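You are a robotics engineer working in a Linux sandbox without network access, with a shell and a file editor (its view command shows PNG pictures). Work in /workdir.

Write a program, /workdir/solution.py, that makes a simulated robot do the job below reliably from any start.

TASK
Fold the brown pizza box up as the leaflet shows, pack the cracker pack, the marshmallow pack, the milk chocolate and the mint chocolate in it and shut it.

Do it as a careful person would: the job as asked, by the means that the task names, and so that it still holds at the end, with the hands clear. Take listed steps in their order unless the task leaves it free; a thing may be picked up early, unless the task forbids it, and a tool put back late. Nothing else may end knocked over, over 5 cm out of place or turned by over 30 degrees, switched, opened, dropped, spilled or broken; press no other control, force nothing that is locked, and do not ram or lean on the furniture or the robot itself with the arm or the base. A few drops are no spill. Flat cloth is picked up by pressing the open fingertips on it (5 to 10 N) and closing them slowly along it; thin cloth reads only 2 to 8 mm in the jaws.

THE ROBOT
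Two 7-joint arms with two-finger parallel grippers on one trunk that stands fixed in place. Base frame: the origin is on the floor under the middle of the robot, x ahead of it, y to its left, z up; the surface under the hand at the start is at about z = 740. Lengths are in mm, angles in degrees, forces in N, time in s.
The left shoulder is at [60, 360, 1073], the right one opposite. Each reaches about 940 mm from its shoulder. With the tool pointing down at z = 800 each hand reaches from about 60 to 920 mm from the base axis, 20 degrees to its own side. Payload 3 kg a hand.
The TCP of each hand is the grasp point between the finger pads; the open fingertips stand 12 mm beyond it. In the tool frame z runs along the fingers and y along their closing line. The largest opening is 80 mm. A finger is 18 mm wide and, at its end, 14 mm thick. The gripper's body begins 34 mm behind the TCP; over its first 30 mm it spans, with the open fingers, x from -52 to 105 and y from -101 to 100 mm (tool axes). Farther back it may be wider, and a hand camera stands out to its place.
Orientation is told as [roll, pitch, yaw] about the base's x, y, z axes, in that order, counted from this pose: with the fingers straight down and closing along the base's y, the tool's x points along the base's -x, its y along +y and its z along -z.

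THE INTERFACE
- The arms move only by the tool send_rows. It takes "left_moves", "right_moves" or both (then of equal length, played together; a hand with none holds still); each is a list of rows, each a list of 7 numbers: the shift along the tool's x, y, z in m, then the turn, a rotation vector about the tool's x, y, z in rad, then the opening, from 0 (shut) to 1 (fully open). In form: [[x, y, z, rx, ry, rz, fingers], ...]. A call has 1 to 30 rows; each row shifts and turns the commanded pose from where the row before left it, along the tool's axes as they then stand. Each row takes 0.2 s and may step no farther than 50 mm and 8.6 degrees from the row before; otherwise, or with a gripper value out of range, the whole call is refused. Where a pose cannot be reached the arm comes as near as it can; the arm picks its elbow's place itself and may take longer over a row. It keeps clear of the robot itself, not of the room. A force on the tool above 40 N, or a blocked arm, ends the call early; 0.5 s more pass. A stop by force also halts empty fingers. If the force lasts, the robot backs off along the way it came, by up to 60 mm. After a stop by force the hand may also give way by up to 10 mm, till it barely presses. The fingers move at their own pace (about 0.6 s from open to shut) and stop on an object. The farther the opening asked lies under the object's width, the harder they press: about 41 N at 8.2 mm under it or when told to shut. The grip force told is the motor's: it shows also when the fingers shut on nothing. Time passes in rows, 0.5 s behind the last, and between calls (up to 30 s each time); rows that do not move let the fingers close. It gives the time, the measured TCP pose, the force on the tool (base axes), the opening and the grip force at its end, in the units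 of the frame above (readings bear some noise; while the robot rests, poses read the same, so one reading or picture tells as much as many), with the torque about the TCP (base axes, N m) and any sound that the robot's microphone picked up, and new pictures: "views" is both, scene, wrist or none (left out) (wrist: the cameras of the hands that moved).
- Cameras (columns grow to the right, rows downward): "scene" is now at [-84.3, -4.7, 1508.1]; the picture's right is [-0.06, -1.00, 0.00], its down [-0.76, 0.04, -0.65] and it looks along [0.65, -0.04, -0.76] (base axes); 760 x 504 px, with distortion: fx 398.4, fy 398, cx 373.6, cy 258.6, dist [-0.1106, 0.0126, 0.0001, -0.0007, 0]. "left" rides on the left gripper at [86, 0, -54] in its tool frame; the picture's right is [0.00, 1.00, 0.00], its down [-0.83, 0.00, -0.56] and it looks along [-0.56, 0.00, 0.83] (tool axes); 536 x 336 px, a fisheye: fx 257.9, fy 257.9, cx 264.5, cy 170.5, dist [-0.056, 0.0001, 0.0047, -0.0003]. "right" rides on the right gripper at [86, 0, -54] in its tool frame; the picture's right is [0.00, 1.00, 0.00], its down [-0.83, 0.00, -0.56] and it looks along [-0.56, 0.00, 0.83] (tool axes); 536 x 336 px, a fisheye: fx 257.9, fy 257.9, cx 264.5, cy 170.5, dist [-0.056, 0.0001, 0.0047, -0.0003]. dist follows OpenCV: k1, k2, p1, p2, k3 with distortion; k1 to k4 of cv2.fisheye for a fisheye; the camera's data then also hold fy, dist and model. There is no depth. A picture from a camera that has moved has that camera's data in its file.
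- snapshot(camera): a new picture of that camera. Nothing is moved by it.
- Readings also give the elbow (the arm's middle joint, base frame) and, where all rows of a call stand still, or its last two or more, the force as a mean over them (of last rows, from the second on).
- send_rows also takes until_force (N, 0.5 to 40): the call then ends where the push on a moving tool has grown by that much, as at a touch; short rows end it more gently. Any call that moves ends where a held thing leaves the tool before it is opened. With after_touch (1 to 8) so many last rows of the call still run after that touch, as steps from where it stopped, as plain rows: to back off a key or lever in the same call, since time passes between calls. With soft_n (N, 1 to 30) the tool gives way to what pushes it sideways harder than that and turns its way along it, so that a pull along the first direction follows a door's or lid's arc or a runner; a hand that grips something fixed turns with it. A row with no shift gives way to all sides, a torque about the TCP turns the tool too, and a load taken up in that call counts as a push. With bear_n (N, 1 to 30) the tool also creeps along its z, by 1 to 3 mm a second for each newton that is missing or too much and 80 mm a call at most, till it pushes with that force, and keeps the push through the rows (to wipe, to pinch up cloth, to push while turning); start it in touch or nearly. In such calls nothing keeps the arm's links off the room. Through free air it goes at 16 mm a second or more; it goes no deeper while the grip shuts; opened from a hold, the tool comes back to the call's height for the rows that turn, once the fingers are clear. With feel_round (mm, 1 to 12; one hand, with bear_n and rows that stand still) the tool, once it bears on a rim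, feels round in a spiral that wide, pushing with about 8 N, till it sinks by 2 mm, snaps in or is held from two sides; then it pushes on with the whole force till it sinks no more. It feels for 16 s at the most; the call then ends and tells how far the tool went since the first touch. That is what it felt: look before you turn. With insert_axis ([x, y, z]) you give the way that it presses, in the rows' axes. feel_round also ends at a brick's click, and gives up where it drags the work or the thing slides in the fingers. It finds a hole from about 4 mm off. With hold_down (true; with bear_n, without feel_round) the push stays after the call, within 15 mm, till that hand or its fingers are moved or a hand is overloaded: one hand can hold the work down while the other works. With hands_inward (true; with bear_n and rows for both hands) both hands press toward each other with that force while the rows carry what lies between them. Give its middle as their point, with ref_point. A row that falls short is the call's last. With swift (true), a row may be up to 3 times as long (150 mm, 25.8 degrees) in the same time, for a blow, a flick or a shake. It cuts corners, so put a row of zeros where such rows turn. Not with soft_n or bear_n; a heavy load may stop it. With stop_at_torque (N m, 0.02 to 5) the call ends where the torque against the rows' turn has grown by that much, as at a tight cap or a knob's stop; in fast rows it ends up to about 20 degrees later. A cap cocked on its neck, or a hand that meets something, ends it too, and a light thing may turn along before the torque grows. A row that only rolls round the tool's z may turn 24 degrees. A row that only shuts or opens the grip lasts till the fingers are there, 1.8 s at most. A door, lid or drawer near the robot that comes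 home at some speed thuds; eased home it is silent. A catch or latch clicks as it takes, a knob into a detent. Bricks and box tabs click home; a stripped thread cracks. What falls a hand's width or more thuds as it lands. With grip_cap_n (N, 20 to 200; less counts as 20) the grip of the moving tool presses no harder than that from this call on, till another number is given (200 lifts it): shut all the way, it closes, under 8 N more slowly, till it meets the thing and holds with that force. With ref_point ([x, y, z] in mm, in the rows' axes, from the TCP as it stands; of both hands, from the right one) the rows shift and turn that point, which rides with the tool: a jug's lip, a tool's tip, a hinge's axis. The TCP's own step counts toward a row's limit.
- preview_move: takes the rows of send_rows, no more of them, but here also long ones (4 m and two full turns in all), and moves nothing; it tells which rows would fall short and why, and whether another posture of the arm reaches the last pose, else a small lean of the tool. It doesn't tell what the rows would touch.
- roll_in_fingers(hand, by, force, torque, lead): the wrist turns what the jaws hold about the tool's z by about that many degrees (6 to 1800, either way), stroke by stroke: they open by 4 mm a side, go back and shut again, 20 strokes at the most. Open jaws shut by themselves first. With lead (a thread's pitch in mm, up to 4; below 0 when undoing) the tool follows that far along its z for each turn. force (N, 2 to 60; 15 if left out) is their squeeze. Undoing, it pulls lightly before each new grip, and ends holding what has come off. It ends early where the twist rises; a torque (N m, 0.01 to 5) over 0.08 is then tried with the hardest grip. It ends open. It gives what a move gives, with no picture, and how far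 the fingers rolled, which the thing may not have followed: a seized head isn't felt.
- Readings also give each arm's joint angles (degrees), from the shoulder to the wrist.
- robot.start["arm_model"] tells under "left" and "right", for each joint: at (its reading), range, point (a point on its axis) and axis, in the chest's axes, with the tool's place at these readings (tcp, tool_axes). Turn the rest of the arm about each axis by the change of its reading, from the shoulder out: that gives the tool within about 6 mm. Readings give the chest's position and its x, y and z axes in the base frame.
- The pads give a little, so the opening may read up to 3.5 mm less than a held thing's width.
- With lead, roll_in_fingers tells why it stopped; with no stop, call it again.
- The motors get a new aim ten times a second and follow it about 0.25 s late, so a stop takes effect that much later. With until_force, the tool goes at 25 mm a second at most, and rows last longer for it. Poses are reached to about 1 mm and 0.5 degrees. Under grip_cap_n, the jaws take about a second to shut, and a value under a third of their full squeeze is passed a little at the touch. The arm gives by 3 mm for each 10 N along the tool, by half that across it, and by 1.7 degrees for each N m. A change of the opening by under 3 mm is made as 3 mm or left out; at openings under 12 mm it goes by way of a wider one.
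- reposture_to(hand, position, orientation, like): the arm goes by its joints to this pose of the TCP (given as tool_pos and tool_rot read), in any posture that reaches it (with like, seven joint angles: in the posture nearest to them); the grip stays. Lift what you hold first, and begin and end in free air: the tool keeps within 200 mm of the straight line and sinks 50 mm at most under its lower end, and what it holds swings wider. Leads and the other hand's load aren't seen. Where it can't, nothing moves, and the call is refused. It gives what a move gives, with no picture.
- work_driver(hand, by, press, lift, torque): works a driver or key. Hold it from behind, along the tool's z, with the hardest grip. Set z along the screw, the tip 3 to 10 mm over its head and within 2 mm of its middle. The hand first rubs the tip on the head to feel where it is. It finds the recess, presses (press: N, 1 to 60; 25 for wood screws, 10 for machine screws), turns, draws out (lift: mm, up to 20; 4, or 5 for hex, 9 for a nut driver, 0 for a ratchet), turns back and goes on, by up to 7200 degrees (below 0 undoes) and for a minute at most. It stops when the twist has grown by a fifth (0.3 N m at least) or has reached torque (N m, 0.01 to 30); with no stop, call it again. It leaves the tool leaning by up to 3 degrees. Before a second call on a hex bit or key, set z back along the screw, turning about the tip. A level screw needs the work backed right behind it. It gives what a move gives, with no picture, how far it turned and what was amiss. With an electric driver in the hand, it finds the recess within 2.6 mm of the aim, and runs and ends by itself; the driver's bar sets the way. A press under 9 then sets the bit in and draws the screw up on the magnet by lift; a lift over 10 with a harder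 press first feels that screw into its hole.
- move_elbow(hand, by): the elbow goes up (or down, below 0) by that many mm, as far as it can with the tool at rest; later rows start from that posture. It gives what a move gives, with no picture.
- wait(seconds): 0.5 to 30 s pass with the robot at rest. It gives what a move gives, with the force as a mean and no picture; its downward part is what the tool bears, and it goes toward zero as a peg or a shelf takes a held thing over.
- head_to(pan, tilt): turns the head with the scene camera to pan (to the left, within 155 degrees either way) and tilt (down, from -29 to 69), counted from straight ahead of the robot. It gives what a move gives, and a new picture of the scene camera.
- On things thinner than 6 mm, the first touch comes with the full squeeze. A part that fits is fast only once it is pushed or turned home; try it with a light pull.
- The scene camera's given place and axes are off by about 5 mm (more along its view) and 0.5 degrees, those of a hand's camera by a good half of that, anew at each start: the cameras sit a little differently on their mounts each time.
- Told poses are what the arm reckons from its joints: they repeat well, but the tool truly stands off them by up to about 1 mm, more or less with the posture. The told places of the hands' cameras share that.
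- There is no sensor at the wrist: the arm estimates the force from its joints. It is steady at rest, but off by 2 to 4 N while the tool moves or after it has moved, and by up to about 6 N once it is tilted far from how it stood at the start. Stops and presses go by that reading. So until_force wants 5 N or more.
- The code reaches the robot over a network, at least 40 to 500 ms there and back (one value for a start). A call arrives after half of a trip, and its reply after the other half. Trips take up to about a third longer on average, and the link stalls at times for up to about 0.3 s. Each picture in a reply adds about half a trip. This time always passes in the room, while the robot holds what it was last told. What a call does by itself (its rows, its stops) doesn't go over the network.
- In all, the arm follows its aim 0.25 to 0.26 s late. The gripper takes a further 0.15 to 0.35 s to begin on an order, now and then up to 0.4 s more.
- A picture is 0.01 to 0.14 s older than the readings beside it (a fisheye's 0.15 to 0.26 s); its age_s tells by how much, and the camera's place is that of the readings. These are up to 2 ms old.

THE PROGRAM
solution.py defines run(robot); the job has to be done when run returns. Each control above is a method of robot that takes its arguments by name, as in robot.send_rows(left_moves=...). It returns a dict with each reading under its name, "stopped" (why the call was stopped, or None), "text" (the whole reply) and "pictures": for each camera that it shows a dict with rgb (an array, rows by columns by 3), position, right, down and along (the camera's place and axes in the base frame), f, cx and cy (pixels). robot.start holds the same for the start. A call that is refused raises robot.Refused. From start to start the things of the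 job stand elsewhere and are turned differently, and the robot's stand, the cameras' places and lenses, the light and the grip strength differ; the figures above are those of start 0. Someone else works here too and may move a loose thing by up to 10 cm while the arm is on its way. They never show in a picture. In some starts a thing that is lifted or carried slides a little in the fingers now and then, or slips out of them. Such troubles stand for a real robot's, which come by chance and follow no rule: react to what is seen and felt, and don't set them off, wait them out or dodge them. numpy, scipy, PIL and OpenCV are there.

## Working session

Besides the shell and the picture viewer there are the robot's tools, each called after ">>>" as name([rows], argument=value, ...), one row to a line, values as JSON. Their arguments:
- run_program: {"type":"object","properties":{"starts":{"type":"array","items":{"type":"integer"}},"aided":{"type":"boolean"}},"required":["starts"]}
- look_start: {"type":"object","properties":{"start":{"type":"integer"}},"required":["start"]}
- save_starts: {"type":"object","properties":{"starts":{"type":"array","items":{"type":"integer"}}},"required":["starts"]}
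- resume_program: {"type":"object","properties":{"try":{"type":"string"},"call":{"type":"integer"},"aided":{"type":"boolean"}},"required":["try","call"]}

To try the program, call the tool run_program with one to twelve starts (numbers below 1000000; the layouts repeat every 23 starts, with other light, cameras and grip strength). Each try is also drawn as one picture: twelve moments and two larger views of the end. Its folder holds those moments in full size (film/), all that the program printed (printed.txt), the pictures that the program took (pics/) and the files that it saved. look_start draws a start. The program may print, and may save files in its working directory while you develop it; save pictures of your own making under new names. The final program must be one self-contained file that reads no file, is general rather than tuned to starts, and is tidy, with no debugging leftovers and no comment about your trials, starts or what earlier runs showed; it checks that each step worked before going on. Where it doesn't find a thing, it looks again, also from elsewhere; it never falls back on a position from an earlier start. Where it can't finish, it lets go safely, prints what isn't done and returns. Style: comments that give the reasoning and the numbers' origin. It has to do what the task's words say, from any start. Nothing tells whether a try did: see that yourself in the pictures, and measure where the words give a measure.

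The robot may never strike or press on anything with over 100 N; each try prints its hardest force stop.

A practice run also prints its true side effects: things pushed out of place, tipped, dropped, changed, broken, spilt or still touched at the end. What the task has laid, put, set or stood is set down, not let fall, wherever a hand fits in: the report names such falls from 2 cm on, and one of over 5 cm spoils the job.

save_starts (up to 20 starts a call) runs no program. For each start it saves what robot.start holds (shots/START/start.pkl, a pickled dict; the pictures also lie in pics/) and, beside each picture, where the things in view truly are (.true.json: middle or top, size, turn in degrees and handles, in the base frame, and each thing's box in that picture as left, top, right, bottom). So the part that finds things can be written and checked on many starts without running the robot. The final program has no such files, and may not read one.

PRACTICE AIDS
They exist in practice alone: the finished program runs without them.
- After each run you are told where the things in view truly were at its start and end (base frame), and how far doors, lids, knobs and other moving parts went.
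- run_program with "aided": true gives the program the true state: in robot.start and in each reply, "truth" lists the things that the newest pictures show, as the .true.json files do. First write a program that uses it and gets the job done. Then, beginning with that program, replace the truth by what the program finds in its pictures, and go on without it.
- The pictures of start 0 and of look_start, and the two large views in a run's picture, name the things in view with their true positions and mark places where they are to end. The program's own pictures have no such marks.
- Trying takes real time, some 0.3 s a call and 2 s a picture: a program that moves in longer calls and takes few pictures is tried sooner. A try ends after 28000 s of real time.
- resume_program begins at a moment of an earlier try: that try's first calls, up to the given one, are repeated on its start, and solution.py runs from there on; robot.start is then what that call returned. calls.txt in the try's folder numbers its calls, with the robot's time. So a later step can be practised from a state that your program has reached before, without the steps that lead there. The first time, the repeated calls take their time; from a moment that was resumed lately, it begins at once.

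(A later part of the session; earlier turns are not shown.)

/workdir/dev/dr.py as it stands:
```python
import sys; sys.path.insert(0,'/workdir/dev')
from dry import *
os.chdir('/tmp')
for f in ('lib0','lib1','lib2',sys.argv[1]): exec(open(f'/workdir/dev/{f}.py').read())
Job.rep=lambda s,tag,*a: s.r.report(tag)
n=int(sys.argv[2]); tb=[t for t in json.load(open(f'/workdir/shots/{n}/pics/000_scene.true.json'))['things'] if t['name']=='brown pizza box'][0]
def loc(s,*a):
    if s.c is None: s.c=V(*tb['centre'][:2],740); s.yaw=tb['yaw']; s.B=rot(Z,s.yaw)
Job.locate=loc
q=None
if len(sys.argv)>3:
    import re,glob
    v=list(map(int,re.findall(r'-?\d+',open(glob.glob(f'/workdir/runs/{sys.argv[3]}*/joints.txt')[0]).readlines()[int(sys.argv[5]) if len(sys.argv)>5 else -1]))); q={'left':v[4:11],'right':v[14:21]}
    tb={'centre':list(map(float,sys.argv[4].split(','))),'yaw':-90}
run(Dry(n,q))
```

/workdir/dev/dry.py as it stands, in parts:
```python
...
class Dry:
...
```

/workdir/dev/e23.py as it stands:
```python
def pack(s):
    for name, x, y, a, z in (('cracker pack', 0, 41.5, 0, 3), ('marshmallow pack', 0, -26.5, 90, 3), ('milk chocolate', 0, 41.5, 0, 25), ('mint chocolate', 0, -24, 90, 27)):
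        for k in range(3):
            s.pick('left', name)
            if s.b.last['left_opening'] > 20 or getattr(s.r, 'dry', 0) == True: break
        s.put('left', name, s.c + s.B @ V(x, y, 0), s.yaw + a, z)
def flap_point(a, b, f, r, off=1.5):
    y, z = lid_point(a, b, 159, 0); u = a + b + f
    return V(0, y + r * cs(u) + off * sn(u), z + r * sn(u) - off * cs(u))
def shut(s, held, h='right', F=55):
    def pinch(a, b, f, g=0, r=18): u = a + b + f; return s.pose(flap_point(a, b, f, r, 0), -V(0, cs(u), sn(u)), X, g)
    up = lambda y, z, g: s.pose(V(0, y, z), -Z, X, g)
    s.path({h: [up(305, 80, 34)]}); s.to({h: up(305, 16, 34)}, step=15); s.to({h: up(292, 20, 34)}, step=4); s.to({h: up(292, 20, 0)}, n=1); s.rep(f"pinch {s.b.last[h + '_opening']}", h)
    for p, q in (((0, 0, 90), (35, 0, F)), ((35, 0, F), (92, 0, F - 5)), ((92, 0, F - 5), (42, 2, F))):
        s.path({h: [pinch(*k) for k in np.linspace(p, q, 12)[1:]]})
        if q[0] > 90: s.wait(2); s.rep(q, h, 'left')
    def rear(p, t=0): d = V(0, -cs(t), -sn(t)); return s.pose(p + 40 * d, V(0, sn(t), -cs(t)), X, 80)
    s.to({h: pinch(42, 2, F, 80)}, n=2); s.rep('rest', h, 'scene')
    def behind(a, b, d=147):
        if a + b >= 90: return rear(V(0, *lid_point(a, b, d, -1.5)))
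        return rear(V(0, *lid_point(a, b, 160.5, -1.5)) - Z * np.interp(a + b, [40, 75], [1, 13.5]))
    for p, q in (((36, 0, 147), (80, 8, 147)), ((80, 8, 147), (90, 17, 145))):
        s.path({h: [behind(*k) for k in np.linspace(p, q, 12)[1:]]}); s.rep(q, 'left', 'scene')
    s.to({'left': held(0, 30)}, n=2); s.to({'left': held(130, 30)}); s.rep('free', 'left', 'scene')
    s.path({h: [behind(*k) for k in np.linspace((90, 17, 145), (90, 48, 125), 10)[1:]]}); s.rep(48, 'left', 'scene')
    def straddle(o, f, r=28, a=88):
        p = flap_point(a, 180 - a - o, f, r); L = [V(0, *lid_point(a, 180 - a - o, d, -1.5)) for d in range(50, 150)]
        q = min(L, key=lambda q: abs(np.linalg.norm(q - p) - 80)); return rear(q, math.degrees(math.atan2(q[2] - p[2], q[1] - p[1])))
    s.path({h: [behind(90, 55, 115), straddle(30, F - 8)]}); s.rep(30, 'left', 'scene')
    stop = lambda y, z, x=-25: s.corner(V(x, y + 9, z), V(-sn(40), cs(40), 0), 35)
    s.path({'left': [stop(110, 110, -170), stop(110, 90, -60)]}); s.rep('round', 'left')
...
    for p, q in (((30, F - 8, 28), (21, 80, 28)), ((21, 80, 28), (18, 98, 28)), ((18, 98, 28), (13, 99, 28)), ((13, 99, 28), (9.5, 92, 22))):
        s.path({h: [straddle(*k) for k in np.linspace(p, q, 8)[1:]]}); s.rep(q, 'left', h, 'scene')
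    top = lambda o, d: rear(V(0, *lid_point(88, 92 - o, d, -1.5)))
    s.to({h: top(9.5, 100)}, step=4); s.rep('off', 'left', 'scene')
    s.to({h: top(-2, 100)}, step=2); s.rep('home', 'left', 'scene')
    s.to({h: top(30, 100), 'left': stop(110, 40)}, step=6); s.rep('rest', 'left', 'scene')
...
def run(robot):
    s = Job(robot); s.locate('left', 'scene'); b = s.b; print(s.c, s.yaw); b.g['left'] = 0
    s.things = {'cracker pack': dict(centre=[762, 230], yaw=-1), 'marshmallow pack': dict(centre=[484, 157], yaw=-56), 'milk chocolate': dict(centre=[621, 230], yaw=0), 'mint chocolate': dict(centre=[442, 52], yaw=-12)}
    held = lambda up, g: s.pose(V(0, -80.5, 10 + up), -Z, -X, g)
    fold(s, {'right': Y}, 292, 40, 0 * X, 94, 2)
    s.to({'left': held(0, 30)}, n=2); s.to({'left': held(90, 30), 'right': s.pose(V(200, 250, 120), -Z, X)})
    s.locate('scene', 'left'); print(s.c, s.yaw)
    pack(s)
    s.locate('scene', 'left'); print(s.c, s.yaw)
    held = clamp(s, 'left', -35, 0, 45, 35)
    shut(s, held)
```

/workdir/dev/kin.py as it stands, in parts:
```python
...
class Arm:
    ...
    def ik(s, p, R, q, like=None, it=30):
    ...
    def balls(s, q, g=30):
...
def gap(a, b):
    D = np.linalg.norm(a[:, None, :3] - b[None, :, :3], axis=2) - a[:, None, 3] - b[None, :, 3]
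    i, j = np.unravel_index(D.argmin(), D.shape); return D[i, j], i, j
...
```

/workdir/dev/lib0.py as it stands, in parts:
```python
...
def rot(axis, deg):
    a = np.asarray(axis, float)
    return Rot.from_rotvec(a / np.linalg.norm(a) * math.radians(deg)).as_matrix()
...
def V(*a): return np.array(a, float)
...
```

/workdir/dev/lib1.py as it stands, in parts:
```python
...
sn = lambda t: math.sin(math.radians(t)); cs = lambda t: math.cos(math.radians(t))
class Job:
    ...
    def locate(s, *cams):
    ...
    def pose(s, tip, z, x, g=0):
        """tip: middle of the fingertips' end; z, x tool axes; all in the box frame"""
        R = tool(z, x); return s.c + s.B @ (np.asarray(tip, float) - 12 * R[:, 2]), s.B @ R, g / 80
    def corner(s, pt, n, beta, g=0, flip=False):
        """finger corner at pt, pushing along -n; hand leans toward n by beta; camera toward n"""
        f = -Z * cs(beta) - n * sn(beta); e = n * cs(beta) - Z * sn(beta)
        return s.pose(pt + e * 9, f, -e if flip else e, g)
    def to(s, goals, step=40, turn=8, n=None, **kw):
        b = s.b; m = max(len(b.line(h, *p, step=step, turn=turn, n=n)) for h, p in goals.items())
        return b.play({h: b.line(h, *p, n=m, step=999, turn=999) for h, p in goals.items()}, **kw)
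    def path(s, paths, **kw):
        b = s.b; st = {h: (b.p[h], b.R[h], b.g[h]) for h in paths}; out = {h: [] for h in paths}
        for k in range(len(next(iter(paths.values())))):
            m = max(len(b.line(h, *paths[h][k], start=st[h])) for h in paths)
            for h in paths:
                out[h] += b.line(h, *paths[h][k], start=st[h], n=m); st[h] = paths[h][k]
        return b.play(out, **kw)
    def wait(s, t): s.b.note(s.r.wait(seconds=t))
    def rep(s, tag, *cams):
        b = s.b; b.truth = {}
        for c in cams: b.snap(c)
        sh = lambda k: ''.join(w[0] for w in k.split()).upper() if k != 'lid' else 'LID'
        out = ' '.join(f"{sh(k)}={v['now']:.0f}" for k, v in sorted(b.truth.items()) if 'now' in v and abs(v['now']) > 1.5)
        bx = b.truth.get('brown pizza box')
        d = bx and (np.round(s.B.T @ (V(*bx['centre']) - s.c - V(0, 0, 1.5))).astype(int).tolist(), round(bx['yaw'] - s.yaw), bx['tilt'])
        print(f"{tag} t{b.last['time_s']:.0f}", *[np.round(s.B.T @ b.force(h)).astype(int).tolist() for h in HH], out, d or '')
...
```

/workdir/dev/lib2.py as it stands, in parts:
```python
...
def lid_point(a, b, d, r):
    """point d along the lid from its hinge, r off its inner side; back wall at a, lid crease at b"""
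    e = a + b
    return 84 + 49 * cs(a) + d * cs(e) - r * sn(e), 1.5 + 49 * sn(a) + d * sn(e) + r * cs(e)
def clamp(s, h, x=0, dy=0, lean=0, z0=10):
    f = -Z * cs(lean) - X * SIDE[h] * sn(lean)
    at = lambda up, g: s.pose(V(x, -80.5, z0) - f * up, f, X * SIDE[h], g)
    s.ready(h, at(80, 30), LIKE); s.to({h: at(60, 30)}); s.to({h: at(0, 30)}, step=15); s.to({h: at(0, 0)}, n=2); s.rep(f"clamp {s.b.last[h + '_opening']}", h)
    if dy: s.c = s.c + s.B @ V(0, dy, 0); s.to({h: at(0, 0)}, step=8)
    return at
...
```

View /tmp/a.png

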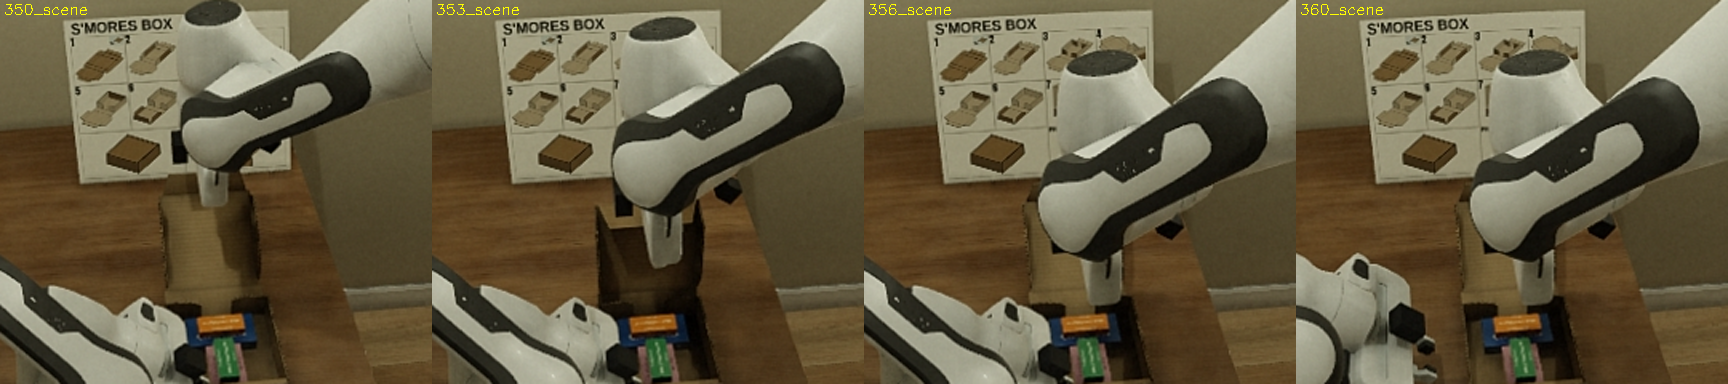

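```bash
cd /workdir; grep -n " 39[2-4]\.[0-9] s" runs/039*/calls.txt; python3 - <<'E'
s=open('dev/e23.py').read()
s=s.replace("((92, 0, F - 5), (42, 2, F))","((92, 0, F - 5), (34, 0, F))").replace("s.to({h: pinch(42, 2, F, 80)}, n=2); s.rep('rest', h, 'scene')","s.to({h: pinch(34, 0, F, 80)}, n=2); s.to({h: pinch(34, 0, F, 80, -5)}, step=8); s.rep('rest', h, 'scene')")
s=s.replace("np.interp(a + b, [40, 75], [1, 13.5])","np.interp(a + b, [45, 75], [5, 13.5])").replace("((36, 0, 147), (80, 8, 147))","((33, 0, 147), (80, 8, 147))").replace("[behind(*k) for k in np.linspace(p, q, 12)[1:]]","[behind(*k) for k in np.linspace(p, q, 12)]").replace("F=55","F=52")
s+='''
def run(robot):
    s = Job(robot); s.locate('left', 'scene'); b = s.b; print(s.c, s.yaw); b.g['left'] = 0
    f = -Z * cs(45) + X * sn(45)
    shut(s, lambda up, g: s.pose(V(-35, -80.5, 35) - f * up, f, -X, g))
'''
open('dev/e23.py','w').write(s)
E
cat dev/lib0.py dev/lib1.py dev/lib2.py dev/e23.py > solution.py
```

```text
286:286 393.2 s send_rows
287:287 393.3 s snapshot
```

>>> resume_program(try="039_start17", call=287, aided=true)

```text
start 17: the program ran to its end; ended at 472 s after 68 calls; force stops 3, the hardest at 42 N; side effects: smores lid is still touched; smores milk bar was dropped, not set down; milk chocolate was let fall 11 cm into its place; picture: runs/040_start17/film.png
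truly, at the start (base frame, mm): brown pizza box middle [447.0, -141.0, 741.0], turned -92.0 degrees; cracker pack middle [753.0, 64.0, 751.0], turned 23.0 degrees; brown pizza box inside top [449.0, -141.0, 743.0], turned -92.0 degrees; marshmallow pack middle [484.0, 157.0, 752.0], turned -56.0 degrees; milk chocolate middle [607.0, 43.0, 748.0], turned -151.0 degrees; mint chocolate middle [442.0, 52.0, 748.0], turned -12.0 degrees; brown pizza box right side middle [443.0, -244.0, 741.0], turned to 0.0 degrees (shut 90.0, open 0.0); brown pizza box right back ear middle [550.0, -248.0, 741.0], turned to 0.0 degrees (shut 90.0, open 0.0); brown pizza box back wall middle [555.0, -145.0, 741.0], turned to -0.0 degrees (shut 90.0, open 0.0); brown pizza box right front ear middle [333.0, -239.0, 741.0], turned to -0.0 degrees (shut 90.0, open 0.0); brown pizza box front wall middle [339.0, -136.0, 741.0], turned to -0.0 degrees (shut 90.0, open 0.0); brown pizza box right lid wing middle [657.0, -243.0, 741.0], turned to 0.0 degrees (shut 90.0, open 0.0); brown pizza box wall top middle [311.0, -135.0, 741.0], turned to -0.0 degrees (shut 90.0, open 0.0); brown pizza box left side middle [451.0, -38.0, 741.0], turned to 0.0 degrees (shut 90.0, open 0.0); brown pizza box lid middle [658.0, -150.0, 741.0], turned to 0.0 degrees (shut 90.0, open 0.0); brown pizza box inner wall middle [285.0, -134.0, 741.0], turned to -0.0 degrees (shut 90.0, open 0.0)
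truly, at the end (base frame, mm): brown pizza box middle [442.0, -108.0, 741.0], turned -89.0 degrees; cracker pack middle [483.0, -108.0, 754.0], turned -89.0 degrees; brown pizza box inside top [444.0, -108.0, 743.0], turned -89.0 degrees; marshmallow pack middle [483.0, 157.0, 752.0], turned -56.0 degrees; milk chocolate middle [626.0, 232.0, 748.0], turned -180.0 degrees; mint chocolate middle [442.0, 52.0, 748.0], turned -12.0 degrees; brown pizza box lid flap middle [453.0, -107.0, 930.0], turned to 50.2 degrees (shut 90.0, open 0.0); brown pizza box lid middle [509.0, -107.0, 856.0], turned to 51.2 degrees (shut 90.0, open 0.0); brown pizza box left lid wing middle [490.0, -31.0, 850.0], turned to 87.2 degrees (shut 90.0, open 0.0); brown pizza box right lid wing middle [492.0, -182.0, 850.0], turned to 88.0 degrees (shut 90.0, open 0.0); brown pizza box left back ear middle [523.0, -54.0, 765.0], turned to 88.2 degrees (shut 90.0, open 0.0); brown pizza box wall top middle [361.0, -109.0, 790.0], turned to 85.0 degrees (shut 90.0, open 0.0); brown pizza box back wall middle [536.0, -106.0, 764.0], turned to 66.4 degrees (shut 90.0, open 0.0); brown pizza box inner wall middle [365.0, -109.0, 766.0], turned to 94.1 degrees (shut 90.0, open 0.0); brown pizza box left side middle [441.0, -29.0, 766.0], turned to 90.2 degrees (shut 90.0, open 0.0); brown pizza box right side middle [443.0, -187.0, 766.0], turned to 90.1 degrees (shut 90.0, open 0.0)
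truly, parts that move: brown pizza box right side turns from 90 (shut) to 0 (open) degrees: 0 at the start, 0 to 90.2 on the way, 90.1 at the end; brown pizza box right back ear turns from 90 (shut) to 0 (open) degrees: 0 at the start, 0 to 97.2 on the way, 89.2 at the end; brown pizza box back wall turns from 90 (shut) to 0 (open) degrees: -0 at the start, -0 to 90.9 on the way, 66.4 at the end; brown pizza box right front ear turns from 90 (shut) to 0 (open) degrees: -0 at the start, -0 to 89.6 on the way, 89.6 at the end; brown pizza box front wall turns from 90 (shut) to 0 (open) degrees: -0 at the start, -0 to 90.5 on the way, 89.4 at the end; brown pizza box right lid wing turns from 90 (shut) to 0 (open) degrees: 0 at the start, 0 to 91.2 on the way, 88 at the end; brown pizza box wall top turns from 90 (shut) to 0 (open) degrees: -0 at the start, -0 to 86.2 on the way, 85 at the end; brown pizza box left side turns from 90 (shut) to 0 (open) degrees: 0 at the start, 0 to 90.3 on the way, 90.2 at the end
[ 466.  -106.8  740. ] -89.65479111235537
pinch 2.6 t401 [-1, 0, 0] [-1, -2, 2] FW=90 LBE=87 LFE=90 LLW=87 LS=89 LF=89 RLW=90 RS=89 WT=86 ([0, 1, 0], 0, 0)
(92, 0, 47) t409 [0, -2, 2] [1, 0, -1] BW=84 FW=90 IW=95 LBE=89 LFE=90 LLW=87 LS=89 LID=10 LF=44 RLW=90 RS=89 WT=86 ([1, 1, 0], 0, 0)
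rest t416 [-2, -1, 2] [1, -1, -2] FW=90 IW=95 LFE=90 LLW=87 LS=89 LF=50 RFE=90 RLW=90 RS=89 WT=86 ([1, 1, 0], 0, 0)
(80, 8, 147) t419 [-2, -1, 2] [1, 1, -1] FW=90 IW=95 LFE=90 LLW=87 LS=89 LID=7 LF=50 RFE=90 RLW=90 RS=89 WT=86 ([1, 1, 0], 0, 0)
(90, 17, 145) t422 [-2, -1, 2] [1, 1, -1] FW=90 IW=95 LFE=90 LLW=87 LS=89 LID=16 LF=50 RFE=90 RLW=90 RS=89 WT=86 ([1, 0, 0], 0, 0)
free t425 [-1, 0, 0] [0, 0, -1] BW=90 FW=89 IW=94 LBE=90 LFE=90 LLW=87 LS=89 LID=10 LF=50 RLW=90 WT=85 ([0, -16, 0], 0, 0)
48 t428 [-1, 0, 1] [0, 0, 0] FW=89 IW=94 LFE=90 LLW=87 LS=89 LID=41 LF=50 RFE=90 RLW=90 RS=89 WT=85 ([0, -17, 0], 0, 0)
30 t429 [-2, 0, 2] [3, 2, 23] FW=89 IW=94 LFE=90 LLW=87 LS=89 LID=56 LF=48 RFE=90 RLW=90 RS=89 WT=85 ([-1, -17, 0], 0, 0)
round t432 [-1, -1, 0] [0, 4, 22] BW=80 FW=89 IW=94 LBE=89 LLW=87 LS=89 LID=56 LF=48 RLW=90 RS=89 WT=85 ([-1, -18, 0], 0, 0)
stop t435 [0, -1, 1] [2, 4, 21] BW=79 FW=89 IW=94 LBE=89 LLW=87 LS=89 LID=57 LF=47 RBE=89 RLW=90 WT=85 ([-1, -18, 0], 0, 0)
(21, 80, 28) t437 [-1, -1, 0] [2, -7, 27] BW=82 FW=89 IW=94 LBE=91 LLW=90 LID=63 LF=72 RBE=92 RFE=90 RLW=91 WT=85 ([-1, -18, 0], 0, 0)
(18, 98, 28) t439 [-1, -1, 0] [2, -11, 29] BW=85 FW=90 IW=94 LBE=89 LLW=88 LS=90 LID=74 LF=72 RBE=89 RFE=90 RLW=89 WT=85 ([-1, -15, 16], 0, 11)
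(13, 99, 28) t442 [-1, -1, 0] [2, -9, 28] BW=85 FW=89 IW=94 LBE=89 LLW=88 LS=90 LID=74 LF=72 RBE=89 RFE=90 RLW=88 WT=85 ([-2, -9, 8], 0, 5)
(9.5, 92, 22) t444 [-1, -1, 0] [1, -3, 30] BW=85 FW=89 IW=94 LBE=89 LLW=88 LS=90 LID=74 LF=71 RBE=89 RFE=90 RLW=88 WT=85 ([-2, -8, 6], 0, 5)
off t446 [-2, -2, 1] [3, 12, 28] BW=91 FW=89 IW=94 LBE=98 LLW=88 LS=90 LID=58 LF=71 RBE=97 RFE=90 RLW=88 WT=85 ([-3, -14, 0], 0, 0)
   STOP row 5 (right hand): F passed its limit at 42 N (); the commanded pose is now the measured one 
home t448 [-3, 1, -1] [0, 2, 2] BW=84 FW=89 IW=94 LBE=89 LLW=88 LS=90 LID=65 LF=50 RBE=89 RFE=90 RLW=88 WT=85 ([-2, -17, 0], 0, 0)
rest t449 [-1, -1, 0] [1, 1, 15] BW=83 FW=89 IW=94 LBE=89 LLW=88 LS=90 LID=58 LF=49 RBE=89 RFE=90 RLW=88 WT=85 ([-1, -18, 0], 1, 0)
rest t472 [-1, -1, 0] [0, 0, -1] BW=66 IW=94 LBE=88 LLW=87 LS=90 LID=51 LF=50 RLW=88 RS=90 WT=85 ([1, -24, 0], 1, 0)
```

```bash
cd /workdir
grep -n " 31[5-9]\.[0-9] s" runs/039*/calls.txt; python3 - <<'E'
s=open('dev/e23.py').read()
a=s.index("    s.to({h: pinch(34, 0, F, 80)}, n=2)"); b=s.index("def run(robot)")
s=s[:a]+'''    s.to({h: pinch(34, 0, F, 80)}, n=2); s.to({h: pinch(34, 0, F, 80, -5)}, step=8); s.rep('rest', h, 'scene')
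    def behind(a, b, d=147):
        if a + b >= 90: return rear(V(0, *lid_point(a, b, d, -1.5)))
        return rear(V(0, *lid_point(a, b, 160.5, -1.5)) - Z * np.interp(a + b, [45, 75], [5, 13.5]))
    s.to({'left': held(0, 30)}, n=2); s.to({'left': held(90, 30)})
    n = V(-sn(40), -cs(40), 0); f = -Z * cs(40) - n * sn(40); e = n * cs(40) - Z * sn(40)
    press = lambda z, out=0: s.pose(V(-55, -80.5, z) - 9 * e + n * out, f, e, 0)
    s.path({'left': [press(100, 30), press(60)]}); s.to({'left': press(45)}, step=3); s.rep('press', 'left')
    for p, q in (((33, 0, 147), (80, 8, 147)), ((80, 8, 147), (90, 17, 146)), ((90, 17, 146), (91, 47, 148))):
        s.path({h: [behind(*k) for k in np.linspace(p, q, 12)]}); s.rep(q, 'left', 'scene')
    s.path({'left': [press(60), press(80, 50)]}); s.rep('free', 'left', 'scene')
    s.path({h: [behind(*k) for k in np.linspace((91, 47, 148), (90, 58, 145), 5)[1:]]})
    def straddle(o, f, r=28, more=0, a=86):
        p = flap_point(a, 180 - a - o, f, r); L = [V(0, *lid_point(a, 180 - a - o, d, -1.5)) for d in range(50, 150)]
        q = min(L, key=lambda q: abs(np.linalg.norm(q - p) - 80)); return rear(q + Y * more, math.degrees(math.atan2(q[2] - p[2], q[1] - p[1])))
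    stop = lambda y, z, x=-25: s.corner(V(x, y + 9, z), V(-sn(40), cs(40), 0), 35)
    s.path({'left': [s.pose(V(-170, -60, 110), -Z + X * 0.5, -X), stop(110, 110, -170), stop(110, 90, -60)]}); s.rep('round', 'left')
    s.path({'left': [stop(100, 32)]}); s.to({'left': stop(87.5, 32)}, step=4); s.rep('stop', 'left', 'scene')
    s.to({h: straddle(30, F - 8)}, step=6); s.rep(30, 'left', 'scene')
    for p, q in (((30, F - 8, 28, 0), (21, 80, 28, 3)), ((21, 80, 28, 3), (18, 98, 28, 5)), ((18, 98, 28, 5), (13, 98, 28, 5)), ((13, 98, 28, 5), (9.5, 92, 22, 4))):
        s.path({h: [straddle(*k) for k in np.linspace(p, q, 8)[1:]]}); s.rep(q, 'left', h, 'scene')
    top = lambda o, d: rear(V(0, *lid_point(86, 94 - o, d, -1.5)))
    s.to({h: top(9.5, 100)}, step=4); s.rep('off', 'left', 'scene')
    s.to({h: top(-2, 100)}, step=2); s.rep('home', 'left', 'scene')
    s.to({h: top(30, 100), 'left': stop(110, 40)}, step=6); s.rep('rest', 'left', 'scene')
    s.to({h: top(60, 140), 'left': stop(120, 100, -120)}); s.wait(20); s.rep('rest', 'left', 'scene')
def run(robot):
    s = Job(robot); s.locate('left', 'scene'); b = s.b; print(s.c, s.yaw)
    s.things = {'cracker pack': dict(centre=[762, 230], yaw=-1), 'marshmallow pack': dict(centre=[484, 157], yaw=-56), 'milk chocolate': dict(centre=[621, 230], yaw=0), 'mint chocolate': dict(centre=[442, 52], yaw=-12)}
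    pack(s)
    held = clamp(s, 'left', -35, 0, 45, 35)
    shut(s, held)
'''
open('dev/e23.py','w').write(s)
E
python3 dev/dr.py e23 17 039 467,-105 $(grep -n "^31[5-9]" runs/039*/joints.txt | tail -1 | cut -d: -f1) 2>&1 | cut -c1-200 | tail -20;  cat dev/lib0.py dev/lib1.py dev/lib2.py dev/e23.py > solution.py
```

```text
238:238 318.0 s send_rows
239:239 318.1 s snapshot
240:240 318.2 s snapshot
clamp 0.0      t  72 gap  119 (16, 24, [[443, -105, 853], [718, -297, 872]]) err 0 lim 10l6 [-5, 52, 40, 140, -33, -23, -40] [-26, 40, 36, 100, -30, 50, -68]
pinch 0.0      t  79 gap  173 (9, 23, [[386, -62, 783], [759, -105, 772]]) err 0 lim 10l6 [-5, 52, 40, 140, -33, -23, -40] [-1, 64, 31, 71, -34, 54, -54]
(92, 0, 47)    t  87 gap   73 (10, 8, [[386, -62, 783], [521, -105, 969]]) err 0 lim 10l6 [-5, 52, 40, 140, -33, -23, -40] [0, -1, 28, 141, -105, 22, 36]
rest           t  93 gap   88 (10, 8, [[386, -62, 783], [542, -105, 971]]) err 0 lim 10l6 [-5, 52, 40, 140, -33, -23, -40] [-4, 50, 33, 81, -27, 61, -56]
press          t 101 gap  172 (9, 8, [[386, -62, 783], [724, -105, 865]]) err 32 lim 0l6 [59, 34, 0, 146, 18, -33, 0] [-4, 50, 33, 81, -27, 61, -56]
(80, 8, 147)   t 104 gap  127 (10, 19, [[386, -49, 800], [527, -105, 949]]) err 0 lim 0l6 [59, 34, 0, 146, 18, -33, 0] [-19, 10, 48, 129, -11, 44, -54]
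(90, 17, 146)  t 107 gap   92 (10, 19, [[386, -49, 800], [470, -105, 943]]) err 0 lim 0l6 [59, 34, 0, 146, 18, -33, 0] [-19, 0, 51, 140, 0, 40, -58]
(91, 47, 148)  t 111 gap   46 (1, 19, [[386, -49, 800], [401, -105, 903]]) err 0 lim 0l6 [59, 34, 0, 146, 18, -33, 0] [-16, -5, 54, 151, 8, 32, -59]
free           t 112 gap   32 (1, 19, [[386, -49, 815], [401, -105, 903]]) err 31 lim 0l6 [67, 25, -5, 157, 18, -33, 4] [-16, -5, 54, 151, 8, 32, -59]
round          t 118 gap   50 (1, 8, [[348, -17, 835], [389, -105, 881]]) err 269 lim 0l6 [39, 77, -53, 34, -100, -33, 49] [-17, -2, 55, 153, 3, 28, -54]
stop           t 121 gap   92 (27, 15, [[581, -71, 777], [389, -105, 881]]) err 238 lim 0l6 [39, 89, -56, 21, -100, -33, 60] [-17, -2, 55, 153, 3, 28, -54]
30             t 124 gap   64 (15, 1, [[574, -71, 777], [431, -105, 865]]) err 0 lim 0l6 [39, 89, -56, 21, -100, -33, 60] [-18, 16, 49, 138, -6, 45, -54]
(21, 80, 28, 3 t 126 gap   66 (15, 1, [[574, -71, 777], [431, -105, 861]]) err 0 lim 0l6 [39, 89, -56, 21, -100, -33, 60] [-9, 15, 40, 146, -24, 24, -38]
(18, 98, 28, 5 t 128 gap   74 (15, 1, [[574, -71, 777], [441, -105, 827]]) err 0 lim 0l6 [39, 89, -56, 21, -100, -33, 60] [-5, 17, 34, 145, -32, 21, -32]
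(13, 98, 28, 5 t 130 gap   76 (15, 1, [[574, -71, 777], [441, -105, 825]]) err 0 lim 0l6 [39, 89, -56, 21, -100, -33, 60] [3, 17, 25, 146, -47, 15, -19]
(9.5, 92, 22,  t 133 gap   83 (15, 1, [[574, -71, 777], [438, -105, 816]]) err 0 lim 0l6 [39, 89, -56, 21, -100, -33, 60] [3, 18, 26, 146, -46, 15, -20]
off            t 135 gap   86 (15, 1, [[574, -71, 777], [432, -105, 814]]) err 0 lim 0l6 [39, 89, -56, 21, -100, -33, 60] [-7, 16, 38, 148, -28, 22, -34]
home           t 138 gap   91 (15, 1, [[574, -71, 777], [416, -105, 819]]) err 0 lim 0l6 [39, 89, -56, 21, -100, -33, 60] [-3, 20, 33, 147, -34, 19, -30]
rest           t 141 gap   29 (15, 1, [[588, -71, 781], [423, -105, 832]]) err 149 lim 0l6 [49, 82, -55, 49, -82, -33, 36] [-13, 11, 45, 147, -18, 26, -42]
rest           t 162 gap   78 (15, 0, [[600, -39, 805], [434, -105, 877]]) err 197 lim 0l6 [38, 77, -52, 39, -98, -33, 44] [-19, -1, 53, 144, 2, 37, -58]
```

```bash
cd /workdir; cat > dev/k3.py <<'E'
import sys; sys.path.insert(0,'/workdir/dev')
from dry import *
os.chdir('/tmp')
for f in ('lib0','lib1','lib2'): exec(open(f'/workdir/dev/{f}.py').read())
s=Job(Dry(17)); s.c=V(467,-105,740); s.yaw=-90; s.B=rot(Z,-90)
L,R=Arm('left'),Arm('right')
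PB=[]
for tip in ((0,5,191),(0,-66,151)):
    p,Rm,_=s.pose(V(*tip),-Z,X); q,e=R.ik(p,Rm,np.array([-20,17,51,138,-7,44,-53.]),None,60); PB.append(R.balls(q,80))
def lidpts(o,F=50):
    P=[(-75,*lid_point(90,90-o,d,r)) for d,r in [(51,40),(80,40),(110,40),(125,40),(137,40),(145,20),(152,0),(160,0),(140,0),(120,20)]]
    y,z=lid_point(90,90-o,159,0); u=180-o+F
    for r in (0,20,40): P+=[(x,y+r*cs(u),z+r*sn(u)) for x in np.linspace(-69+r*11/40,0,5)]
    return np.array(P)
def boxd(P,lo,hi): return np.linalg.norm(np.maximum(0,np.maximum(V(*lo)-P,P-V(*hi))),axis=1)
for x in (-55,-65):
  for phi in (30,45,60):
    for be in (20,25,30,35):
      n = V(-sn(phi), -cs(phi), 0); f = -Z * cs(be) - n * sn(be); e = n * cs(be) - Z * sn(be)
      p,Rm,_=s.pose(V(x,-80.5,50.5)-9*e,f,e)
      q,er=L.ik(p,Rm,np.array([-12,57,51,142,-5,-21,-30.]),None,80); B=L.balls(q,0)
      cl=[]
      for o in (55,50,45,40):
        P=(s.c+lidpts(o)@s.B.T-p)@Rm
        cl.append(round(min(boxd(P,(-31,-100,-100),(31,100,-34)).min(),boxd(P,(-52,-20,-90),(0,20,-34)).min(),boxd(P,(-45,-45,-250),(45,45,-100)).min())))
      print(x,phi,be,round(er),np.round(q).astype(int),[np.round(gap(B,b)).astype(int).tolist() for b in PB],cl)
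E
python3 dev/k3.py
```

```text
-55 30 20 0 [ 88  30 -26 136  58   1 -20] [[28, 14, 8], [-12, 1, 19]] [18, 6, 0, 0]
-55 30 25 0 [ 78  31 -12 131  85  -9 -48] [[43, 14, 8], [-22, 25, 23]] [22, 7, 0, 0]
-55 30 30 0 [ 46  33  20 135  63 -29 -35] [[58, 10, 19], [-8, 25, 23]] [28, 15, 1, 0]
-55 30 35 1 [ 54  33  12 140  47 -33 -17] [[64, 10, 19], [9, 1, 19]] [31, 22, 9, 0]
-55 45 20 0 [ 63  26  -4 139  42  -5 -27] [[33, 14, 8], [0, 1, 19]] [12, 2, 0, 0]
-55 45 25 0 [ 48  28  13 140  46 -16 -34] [[48, 14, 8], [8, 1, 19]] [19, 4, 0, 0]
-55 45 30 0 [ 35  31  25 141  41 -27 -33] [[58, 10, 19], [15, 1, 19]] [24, 12, 0, 0]
-55 45 35 5 [ 38  33  20 144  27 -33 -21] [[66, 10, 19], [25, 1, 19]] [29, 20, 7, 0]
-55 60 20 0 [ 43  25  11 141  22  -6 -30] [[36, 14, 8], [10, 14, 10]] [0, 0, 0, 0]
-55 60 25 0 [ 33  28  22 143  23 -15 -34] [[52, 14, 8], [23, 1, 19]] [4, 0, 0, 0]
-55 60 30 0 [ 24  31  29 144  20 -23 -35] [[58, 10, 19], [30, 1, 19]] [8, 3, 0, 0]
-55 60 35 0 [ 19  35  34 146  16 -32 -35] [[64, 10, 19], [37, 0, 19]] [12, 8, 1, 0]
-65 30 20 0 [ 87  29 -24 137  59  -1 -22] [[36, 14, 8], [-10, 1, 19]] [17, 5, 0, 0]
-65 30 25 0 [ 63  29   3 133  78 -16 -46] [[44, 25, 23], [-22, 25, 23]] [21, 11, 0, 0]
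-65 30 30 0 [ 44  32  22 137  61 -30 -34] [[63, 25, 23], [0, 25, 23]] [24, 14, 6, 0]
-65 30 35 2 [ 54  32  10 142  44 -33 -14] [[70, 10, 19], [13, 1, 19]] [28, 17, 11, 0]
-65 45 20 0 [ 60  25  -1 140  42  -6 -28] [[41, 14, 8], [5, 1, 19]] [18, 5, 0, 0]
-65 45 25 0 [ 44  27  16 141  45 -17 -34] [[56, 14, 8], [13, 1, 19]] [23, 9, 0, 0]
-65 45 30 0 [ 33  31  27 143  39 -28 -33] [[64, 10, 19], [21, 1, 19]] [27, 18, 5, 0]
-65 45 35 7 [ 38  32  19 146  24 -33 -19] [[74, 10, 19], [32, 1, 19]] [29, 20, 13, 0]
-65 60 20 0 [ 41  25  13 142  22  -7 -30] [[45, 14, 8], [19, 13, 10]] [7, 0, 0, 0]
-65 60 25 0 [ 30  27  23 144  22 -16 -34] [[59, 10, 19], [30, 1, 19]] [12, 6, 0, 0]
-65 60 30 0 [ 22  31  30 146  19 -24 -34] [[64, 10, 19], [37, 0, 19]] [16, 11, 4, 0]
-65 60 35 0 [ 17  35  35 147  15 -32 -35] [[70, 10, 19], [43, 0, 19]] [20, 15, 8, 0]
```

```bash
cd /workdir; python3 - <<'E'
s=open('dev/e23.py').read()
s=s.replace("n = V(-sn(40), -cs(40), 0); f = -Z * cs(40) - n * sn(40); e = n * cs(40) - Z * sn(40)","n = -X; f = -Z * cs(51) - n * sn(51); e = n * cs(51) - Z * sn(51)")
s=s.replace("V(-55, -80.5, z)","V(-73.5, -87, z)").replace("held(90, 30)})\n    n =","held(50, 30)})\n    n =").replace("[press(100, 30), press(60)]","[press(70, 0), press(58)]").replace("[press(60), press(80, 50)]","[press(60), press(70, 50)]")
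s=s.replace("[s.pose(V(-170, -60, 110), -Z + X * 0.5, -X), stop","[stop")
open('dev/e23.py','w').write(s)
E
python3 dev/dr.py e23 17 039 467,-105 $(grep -n "^31[5-9]" runs/039*/joints.txt | tail -1 | cut -d: -f1) 2>&1 | cut -c1-200 | tail -17;  cat dev/lib0.py dev/lib1.py dev/lib2.py dev/e23.py > solution.py
```

```text
rest           t  93 gap   88 (10, 8, [[386, -62, 783], [542, -105, 971]]) err 0 lim 10l6 [-5, 52, 40, 140, -33, -23, -40] [-4, 50, 33, 81, -27, 61, -56]
press          t  99 gap  172 (9, 8, [[386, -62, 783], [724, -105, 865]]) err 0 lim 7l6 [-16, 54, 42, 145, -41, -26, -42] [-4, 50, 33, 81, -27, 61, -56]
(80, 8, 147)   t 102 gap  123 (8, 19, [[380, -28, 800], [527, -105, 949]]) err 0 lim 7l6 [-16, 54, 42, 145, -41, -26, -42] [-19, 10, 48, 129, -11, 44, -54]
(90, 17, 146)  t 106 gap  101 (10, 19, [[380, -28, 800], [470, -105, 943]]) err 0 lim 7l6 [-16, 54, 42, 145, -41, -26, -42] [-19, 0, 51, 140, 0, 40, -58]
(91, 47, 148)  t 109 gap   81 (10, 19, [[380, -28, 800], [401, -105, 903]]) err 0 lim 7l6 [-16, 54, 42, 145, -41, -26, -42] [-16, -5, 54, 151, 8, 32, -59]
free           t 110 gap   73 (10, 10, [[380, -28, 815], [401, -105, 903]]) err 0 lim 8l6 [-30, 51, 47, 151, -49, -22, -40] [-16, -5, 54, 151, 8, 32, -59]
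round          t 115 gap   92 (10, 10, [[380, 22, 825], [389, -105, 881]]) err 0 lim 11l6 [-21, 82, 74, 85, -44, 71, -90] [-17, -2, 55, 153, 3, 28, -54]
stop           t 118 gap  102 (10, 0, [[574, -71, 777], [389, -105, 881]]) err 0 lim 12l2 [-16, 86, 70, 84, -46, 65, -89] [-17, -2, 55, 153, 3, 28, -54]
30             t 121 gap   40 (10, 0, [[574, -71, 777], [431, -105, 865]]) err 0 lim 13l2 [-16, 86, 70, 84, -46, 65, -89] [-18, 16, 49, 138, -6, 45, -54]
(21, 80, 28, 3 t 123 gap   41 (10, 0, [[574, -71, 777], [431, -105, 861]]) err 0 lim 13l2 [-16, 86, 70, 84, -46, 65, -89] [-9, 15, 40, 146, -24, 24, -38]
(18, 98, 28, 5 t 125 gap   38 (10, 0, [[574, -71, 777], [441, -105, 827]]) err 0 lim 13l2 [-16, 86, 70, 84, -46, 65, -89] [-5, 17, 34, 145, -32, 21, -32]
(13, 98, 28, 5 t 127 gap   39 (10, 0, [[574, -71, 777], [441, -105, 825]]) err 0 lim 13l2 [-16, 86, 70, 84, -46, 65, -89] [3, 17, 25, 146, -47, 15, -19]
(9.5, 92, 22,  t 130 gap   43 (10, 0, [[574, -71, 777], [436, -105, 812]]) err 0 lim 13l2 [-16, 86, 70, 84, -46, 65, -89] [3, 18, 26, 146, -46, 15, -20]
off            t 132 gap   44 (10, 0, [[574, -71, 777], [432, -105, 814]]) err 0 lim 13l2 [-16, 86, 70, 84, -46, 65, -89] [-7, 16, 38, 148, -28, 22, -34]
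home           t 135 gap   49 (10, 0, [[574, -71, 777], [414, -105, 800]]) err 0 lim 13l2 [-16, 86, 70, 84, -46, 65, -89] [-3, 20, 33, 147, -34, 19, -30]
rest           t 138 gap   51 (10, 0, [[577, -71, 777], [416, -105, 806]]) err 0 lim 12l2 [-14, 87, 71, 78, -45, 68, -91] [-13, 11, 45, 147, -18, 26, -42]
rest           t 159 gap   84 (10, 0, [[600, -39, 805], [434, -105, 877]]) err 0 lim 15l2 [-29, 80, 74, 90, -43, 73, -92] [-19, -1, 53, 144, 2, 37, -58]
```

>>> resume_program(try="039_start17", call=240, aided=true)

```text
start 17: the program ran to its end; ended at 474 s after 114 calls; force stops 0; side effects: none; picture: runs/041_start17/film.png
truly, at the start (base frame, mm): brown pizza box middle [447.0, -141.0, 741.0], turned -92.0 degrees; cracker pack middle [753.0, 64.0, 751.0], turned 23.0 degrees; brown pizza box inside top [449.0, -141.0, 743.0], turned -92.0 degrees; marshmallow pack middle [484.0, 157.0, 752.0], turned -56.0 degrees; milk chocolate middle [607.0, 43.0, 748.0], turned -151.0 degrees; mint chocolate middle [442.0, 52.0, 748.0], turned -12.0 degrees; brown pizza box right side middle [443.0, -244.0, 741.0], turned to 0.0 degrees (shut 90.0, open 0.0); brown pizza box right back ear middle [550.0, -248.0, 741.0], turned to 0.0 degrees (shut 90.0, open 0.0); brown pizza box back wall middle [555.0, -145.0, 741.0], turned to -0.0 degrees (shut 90.0, open 0.0); brown pizza box right front ear middle [333.0, -239.0, 741.0], turned to -0.0 degrees (shut 90.0, open 0.0); brown pizza box front wall middle [339.0, -136.0, 741.0], turned to -0.0 degrees (shut 90.0, open 0.0); brown pizza box right lid wing middle [657.0, -243.0, 741.0], turned to 0.0 degrees (shut 90.0, open 0.0); brown pizza box wall top middle [311.0, -135.0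, 741.0], turned to -0.0 degrees (shut 90.0, open 0.0); brown pizza box left side middle [451.0, -38.0, 741.0], turned to 0.0 degrees (shut 90.0, open 0.0); brown pizza box lid middle [658.0, -150.0, 741.0], turned to 0.0 degrees (shut 90.0, open 0.0); brown pizza box inner wall middle [285.0, -134.0, 741.0], turned to -0.0 degrees (shut 90.0, open 0.0)
truly, at the end (base frame, mm): brown pizza box middle [463.0, -107.0, 741.0], turned -90.0 degrees; brown pizza box inside top [465.0, -107.0, 743.0], turned -90.0 degrees; brown pizza box left back ear middle [544.0, -54.0, 766.0], turned to 89.5 degrees (shut 90.0, open 0.0); brown pizza box lid middle [470.0, -107.0, 788.0], turned to 93.4 degrees (shut 90.0, open 0.0); brown pizza box wall top middle [382.0, -107.0, 790.0], turned to 85.8 degrees (shut 90.0, open 0.0); brown pizza box back wall middle [548.0, -107.0, 766.0], turned to 87.4 degrees (shut 90.0, open 0.0); brown pizza box left lid wing middle [467.0, -32.0, 770.0], turned to 87.7 degrees (shut 90.0, open 0.0); brown pizza box lid flap middle [391.0, -107.0, 768.0], turned to 86.2 degrees (shut 90.0, open 0.0); brown pizza box inner wall middle [386.0, -107.0, 766.0], turned to 93.3 degrees (shut 90.0, open 0.0); brown pizza box left side middle [463.0, -28.0, 766.0], turned to 89.3 degrees (shut 90.0, open 0.0); brown pizza box front wall middle [379.0, -107.0, 766.0], turned to 89.4 degrees (shut 90.0, open 0.0); brown pizza box right lid wing middle [468.0, -182.0, 770.0], turned to 88.9 degrees (shut 90.0, open 0.0); brown pizza box right front ear middle [383.0, -157.0, 766.0], turned to 89.6 degrees (shut 90.0, open 0.0); brown pizza box right side middle [464.0, -186.0, 766.0], turned to 89.3 degrees (shut 90.0, open 0.0); brown pizza box right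 back ear middle [544.0, -159.0, 766.0], turned to 89.5 degrees (shut 90.0, open 0.0); leaflet middle [1014.0, -95.0, 873.0], turned -90.0 degrees
truly, parts that move: brown pizza box right side turns from 90 (shut) to 0 (open) degrees: 0 at the start, 0 to 89.3 on the way, 89.3 at the end; brown pizza box right back ear turns from 90 (shut) to 0 (open) degrees: 0 at the start, 0 to 90 on the way, 89.5 at the end; brown pizza box back wall turns from 90 (shut) to 0 (open) degrees: -0 at the start, -0 to 90.5 on the way, 87.4 at the end; brown pizza box right front ear turns from 90 (shut) to 0 (open) degrees: -0 at the start, -0 to 89.7 on the way, 89.6 at the end; brown pizza box front wall turns from 90 (shut) to 0 (open) degrees: -0 at the start, -0 to 90.5 on the way, 89.4 at the end; brown pizza box right lid wing turns from 90 (shut) to 0 (open) degrees: 0 at the start, 0 to 89.8 on the way, 88.9 at the end; brown pizza box wall top turns from 90 (shut) to 0 (open) degrees: -0 at the start, -0 to 86.2 on the way, 85.8 at the end; brown pizza box left side turns from 90 (shut) to 0 (open) degrees: 0 at the start, 0 to 89.3 on the way, 89.3 at the end
, 0, -1] FW=90 IW=95 LBE=87 LFE=90 LS=89 RBE=84 RLW=90 RS=89 WT=86 ([0, 0, 0], 0, 0)
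pinch 2.6 t394 [0, -1, 0] [-1, 1, 2] FW=90 LBE=87 LFE=90 LLW=87 LS=89 LF=89 RLW=90 RS=89 WT=86 ([0, 0, 0], 0, 0)
(92, 0, 47) t402 [-1, -2, 1] [0, 0, -1] FW=90 IW=95 LFE=90 LLW=87 LS=89 LID=10 LF=45 RLW=90 RS=89 WT=86 ([1, 0, 0], 0, 1)
rest t409 [-1, -1, 3] [-1, 1, -1] FW=90 IW=95 LFE=90 LLW=87 LS=89 LF=50 RFE=90 RLW=90 WT=86 ([0, 0, 0], 0, 0)
press t414 [-2, 0, 15] [0, 0, 0] FW=90 IW=94 LFE=90 LLW=87 LS=89 LF=50 RFE=90 RLW=90 WT=85 ([0, 0, 0], 0, 0)
(80, 8, 147) t418 [-2, 0, 15] [0, 1, -1] FW=90 IW=94 LFE=90 LLW=87 LS=89 LID=7 LF=50 RFE=90 RLW=90 WT=85 ([0, 0, 0], 0, 0)
(90, 17, 146) t421 [-1, 0, 15] [0, 0, -2] FW=90 IW=94 LFE=90 LLW=87 LS=89 LID=16 LF=50 RFE=90 RLW=90 WT=85 ([0, 0, 0], 0, 0)
(91, 47, 148) t424 [-1, 0, 14] [-1, 1, -1] FW=90 IW=94 LFE=90 LLW=87 LS=89 LID=48 LF=50 RFE=90 RLW=90 WT=86 ([1, 0, 0], 0, 0)
free t425 [-1, 0, 1] [-1, 0, -1] FW=89 IW=93 LFE=90 LLW=87 LS=89 LID=47 LF=50 RFE=90 RLW=90 WT=86 ([0, 0, 0], 0, 0)
round t430 [-4, 0, 0] [0, -1, -1] BW=90 FW=89 IW=93 LBE=90 LFE=90 LLW=87 LID=57 LF=50 RFE=90 WT=86 ([0, 0, 0], 0, 0)
stop t432 [-1, 1, 0] [0, -1, -1] BW=90 FW=89 IW=93 LBE=90 LLW=87 LS=89 LID=57 LF=50 RBE=90 WT=86 ([0, 0, 0], 0, 0)
30 t434 [-2, 0, 0] [0, 0, -1] BW=90 FW=89 IW=93 LBE=90 LLW=87 LID=59 LF=50 RBE=90 RLW=90 WT=86 ([0, 1, 0], 0, 0)
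(21, 80, 28, 3) t437 [-2, 2, -1] [0, -2, -1] BW=87 FW=89 IW=93 LBE=89 LLW=87 LS=89 LID=72 LF=78 RBE=89 RFE=90 RLW=90 RS=89 WT=86 ([0, 1, 0], 0, 0)
(18, 98, 28, 5) t439 [-2, 2, 0] [0, -3, 0] BW=86 FW=89 IW=93 LBE=89 LLW=87 LS=89 LID=76 LF=99 RBE=89 RFE=90 RLW=90 RS=89 WT=86 ([1, 1, 0], 0, 0)
(13, 98, 28, 5) t441 [-2, 2, -1] [2, -3, 1] BW=86 FW=89 IW=93 LBE=89 LLW=87 LS=89 LID=81 LF=101 RBE=89 RFE=90 RLW=89 RS=89 WT=86 ([1, 1, 0], 0, 0)
(9.5, 92, 22, 4) t444 [-2, 1, 0] [2, -2, 2] BW=86 FW=89 IW=93 LBE=89 LLW=87 LS=89 LID=82 LF=97 RBE=89 RFE=90 RLW=89 RS=89 WT=86 ([1, 1, 0], 0, 0)
off t446 [-2, 0, 0] [0, 1, -1] BW=86 FW=89 IW=93 LBE=89 LLW=87 LS=89 LID=83 LF=91 RBE=89 RFE=90 RLW=89 RS=89 WT=86 ([1, -4, 0], 0, 0)
home t449 [-2, 0, 0] [0, 0, 2] BW=87 FW=89 IW=93 LBE=90 LLW=88 LS=89 LID=93 LF=86 RBE=90 RFE=90 RLW=89 RS=89 WT=86 ([1, -4, 0], 0, 0)
rest t452 [-1, -2, 0] [0, -1, -1] BW=87 FW=89 IW=93 LBE=90 LLW=88 LS=89 LID=93 LF=86 RBE=90 RFE=90 RLW=89 RS=89 WT=86 ([1, -4, 0], 0, 0)
rest t474 [-2, 1, 0] [2, -1, -1] BW=87 FW=89 IW=93 LBE=90 LLW=88 LS=89 LID=93 LF=86 RBE=90 RFE=90 RLW=89 RS=89 WT=86 ([1, -4, 0], 0, 0)
```

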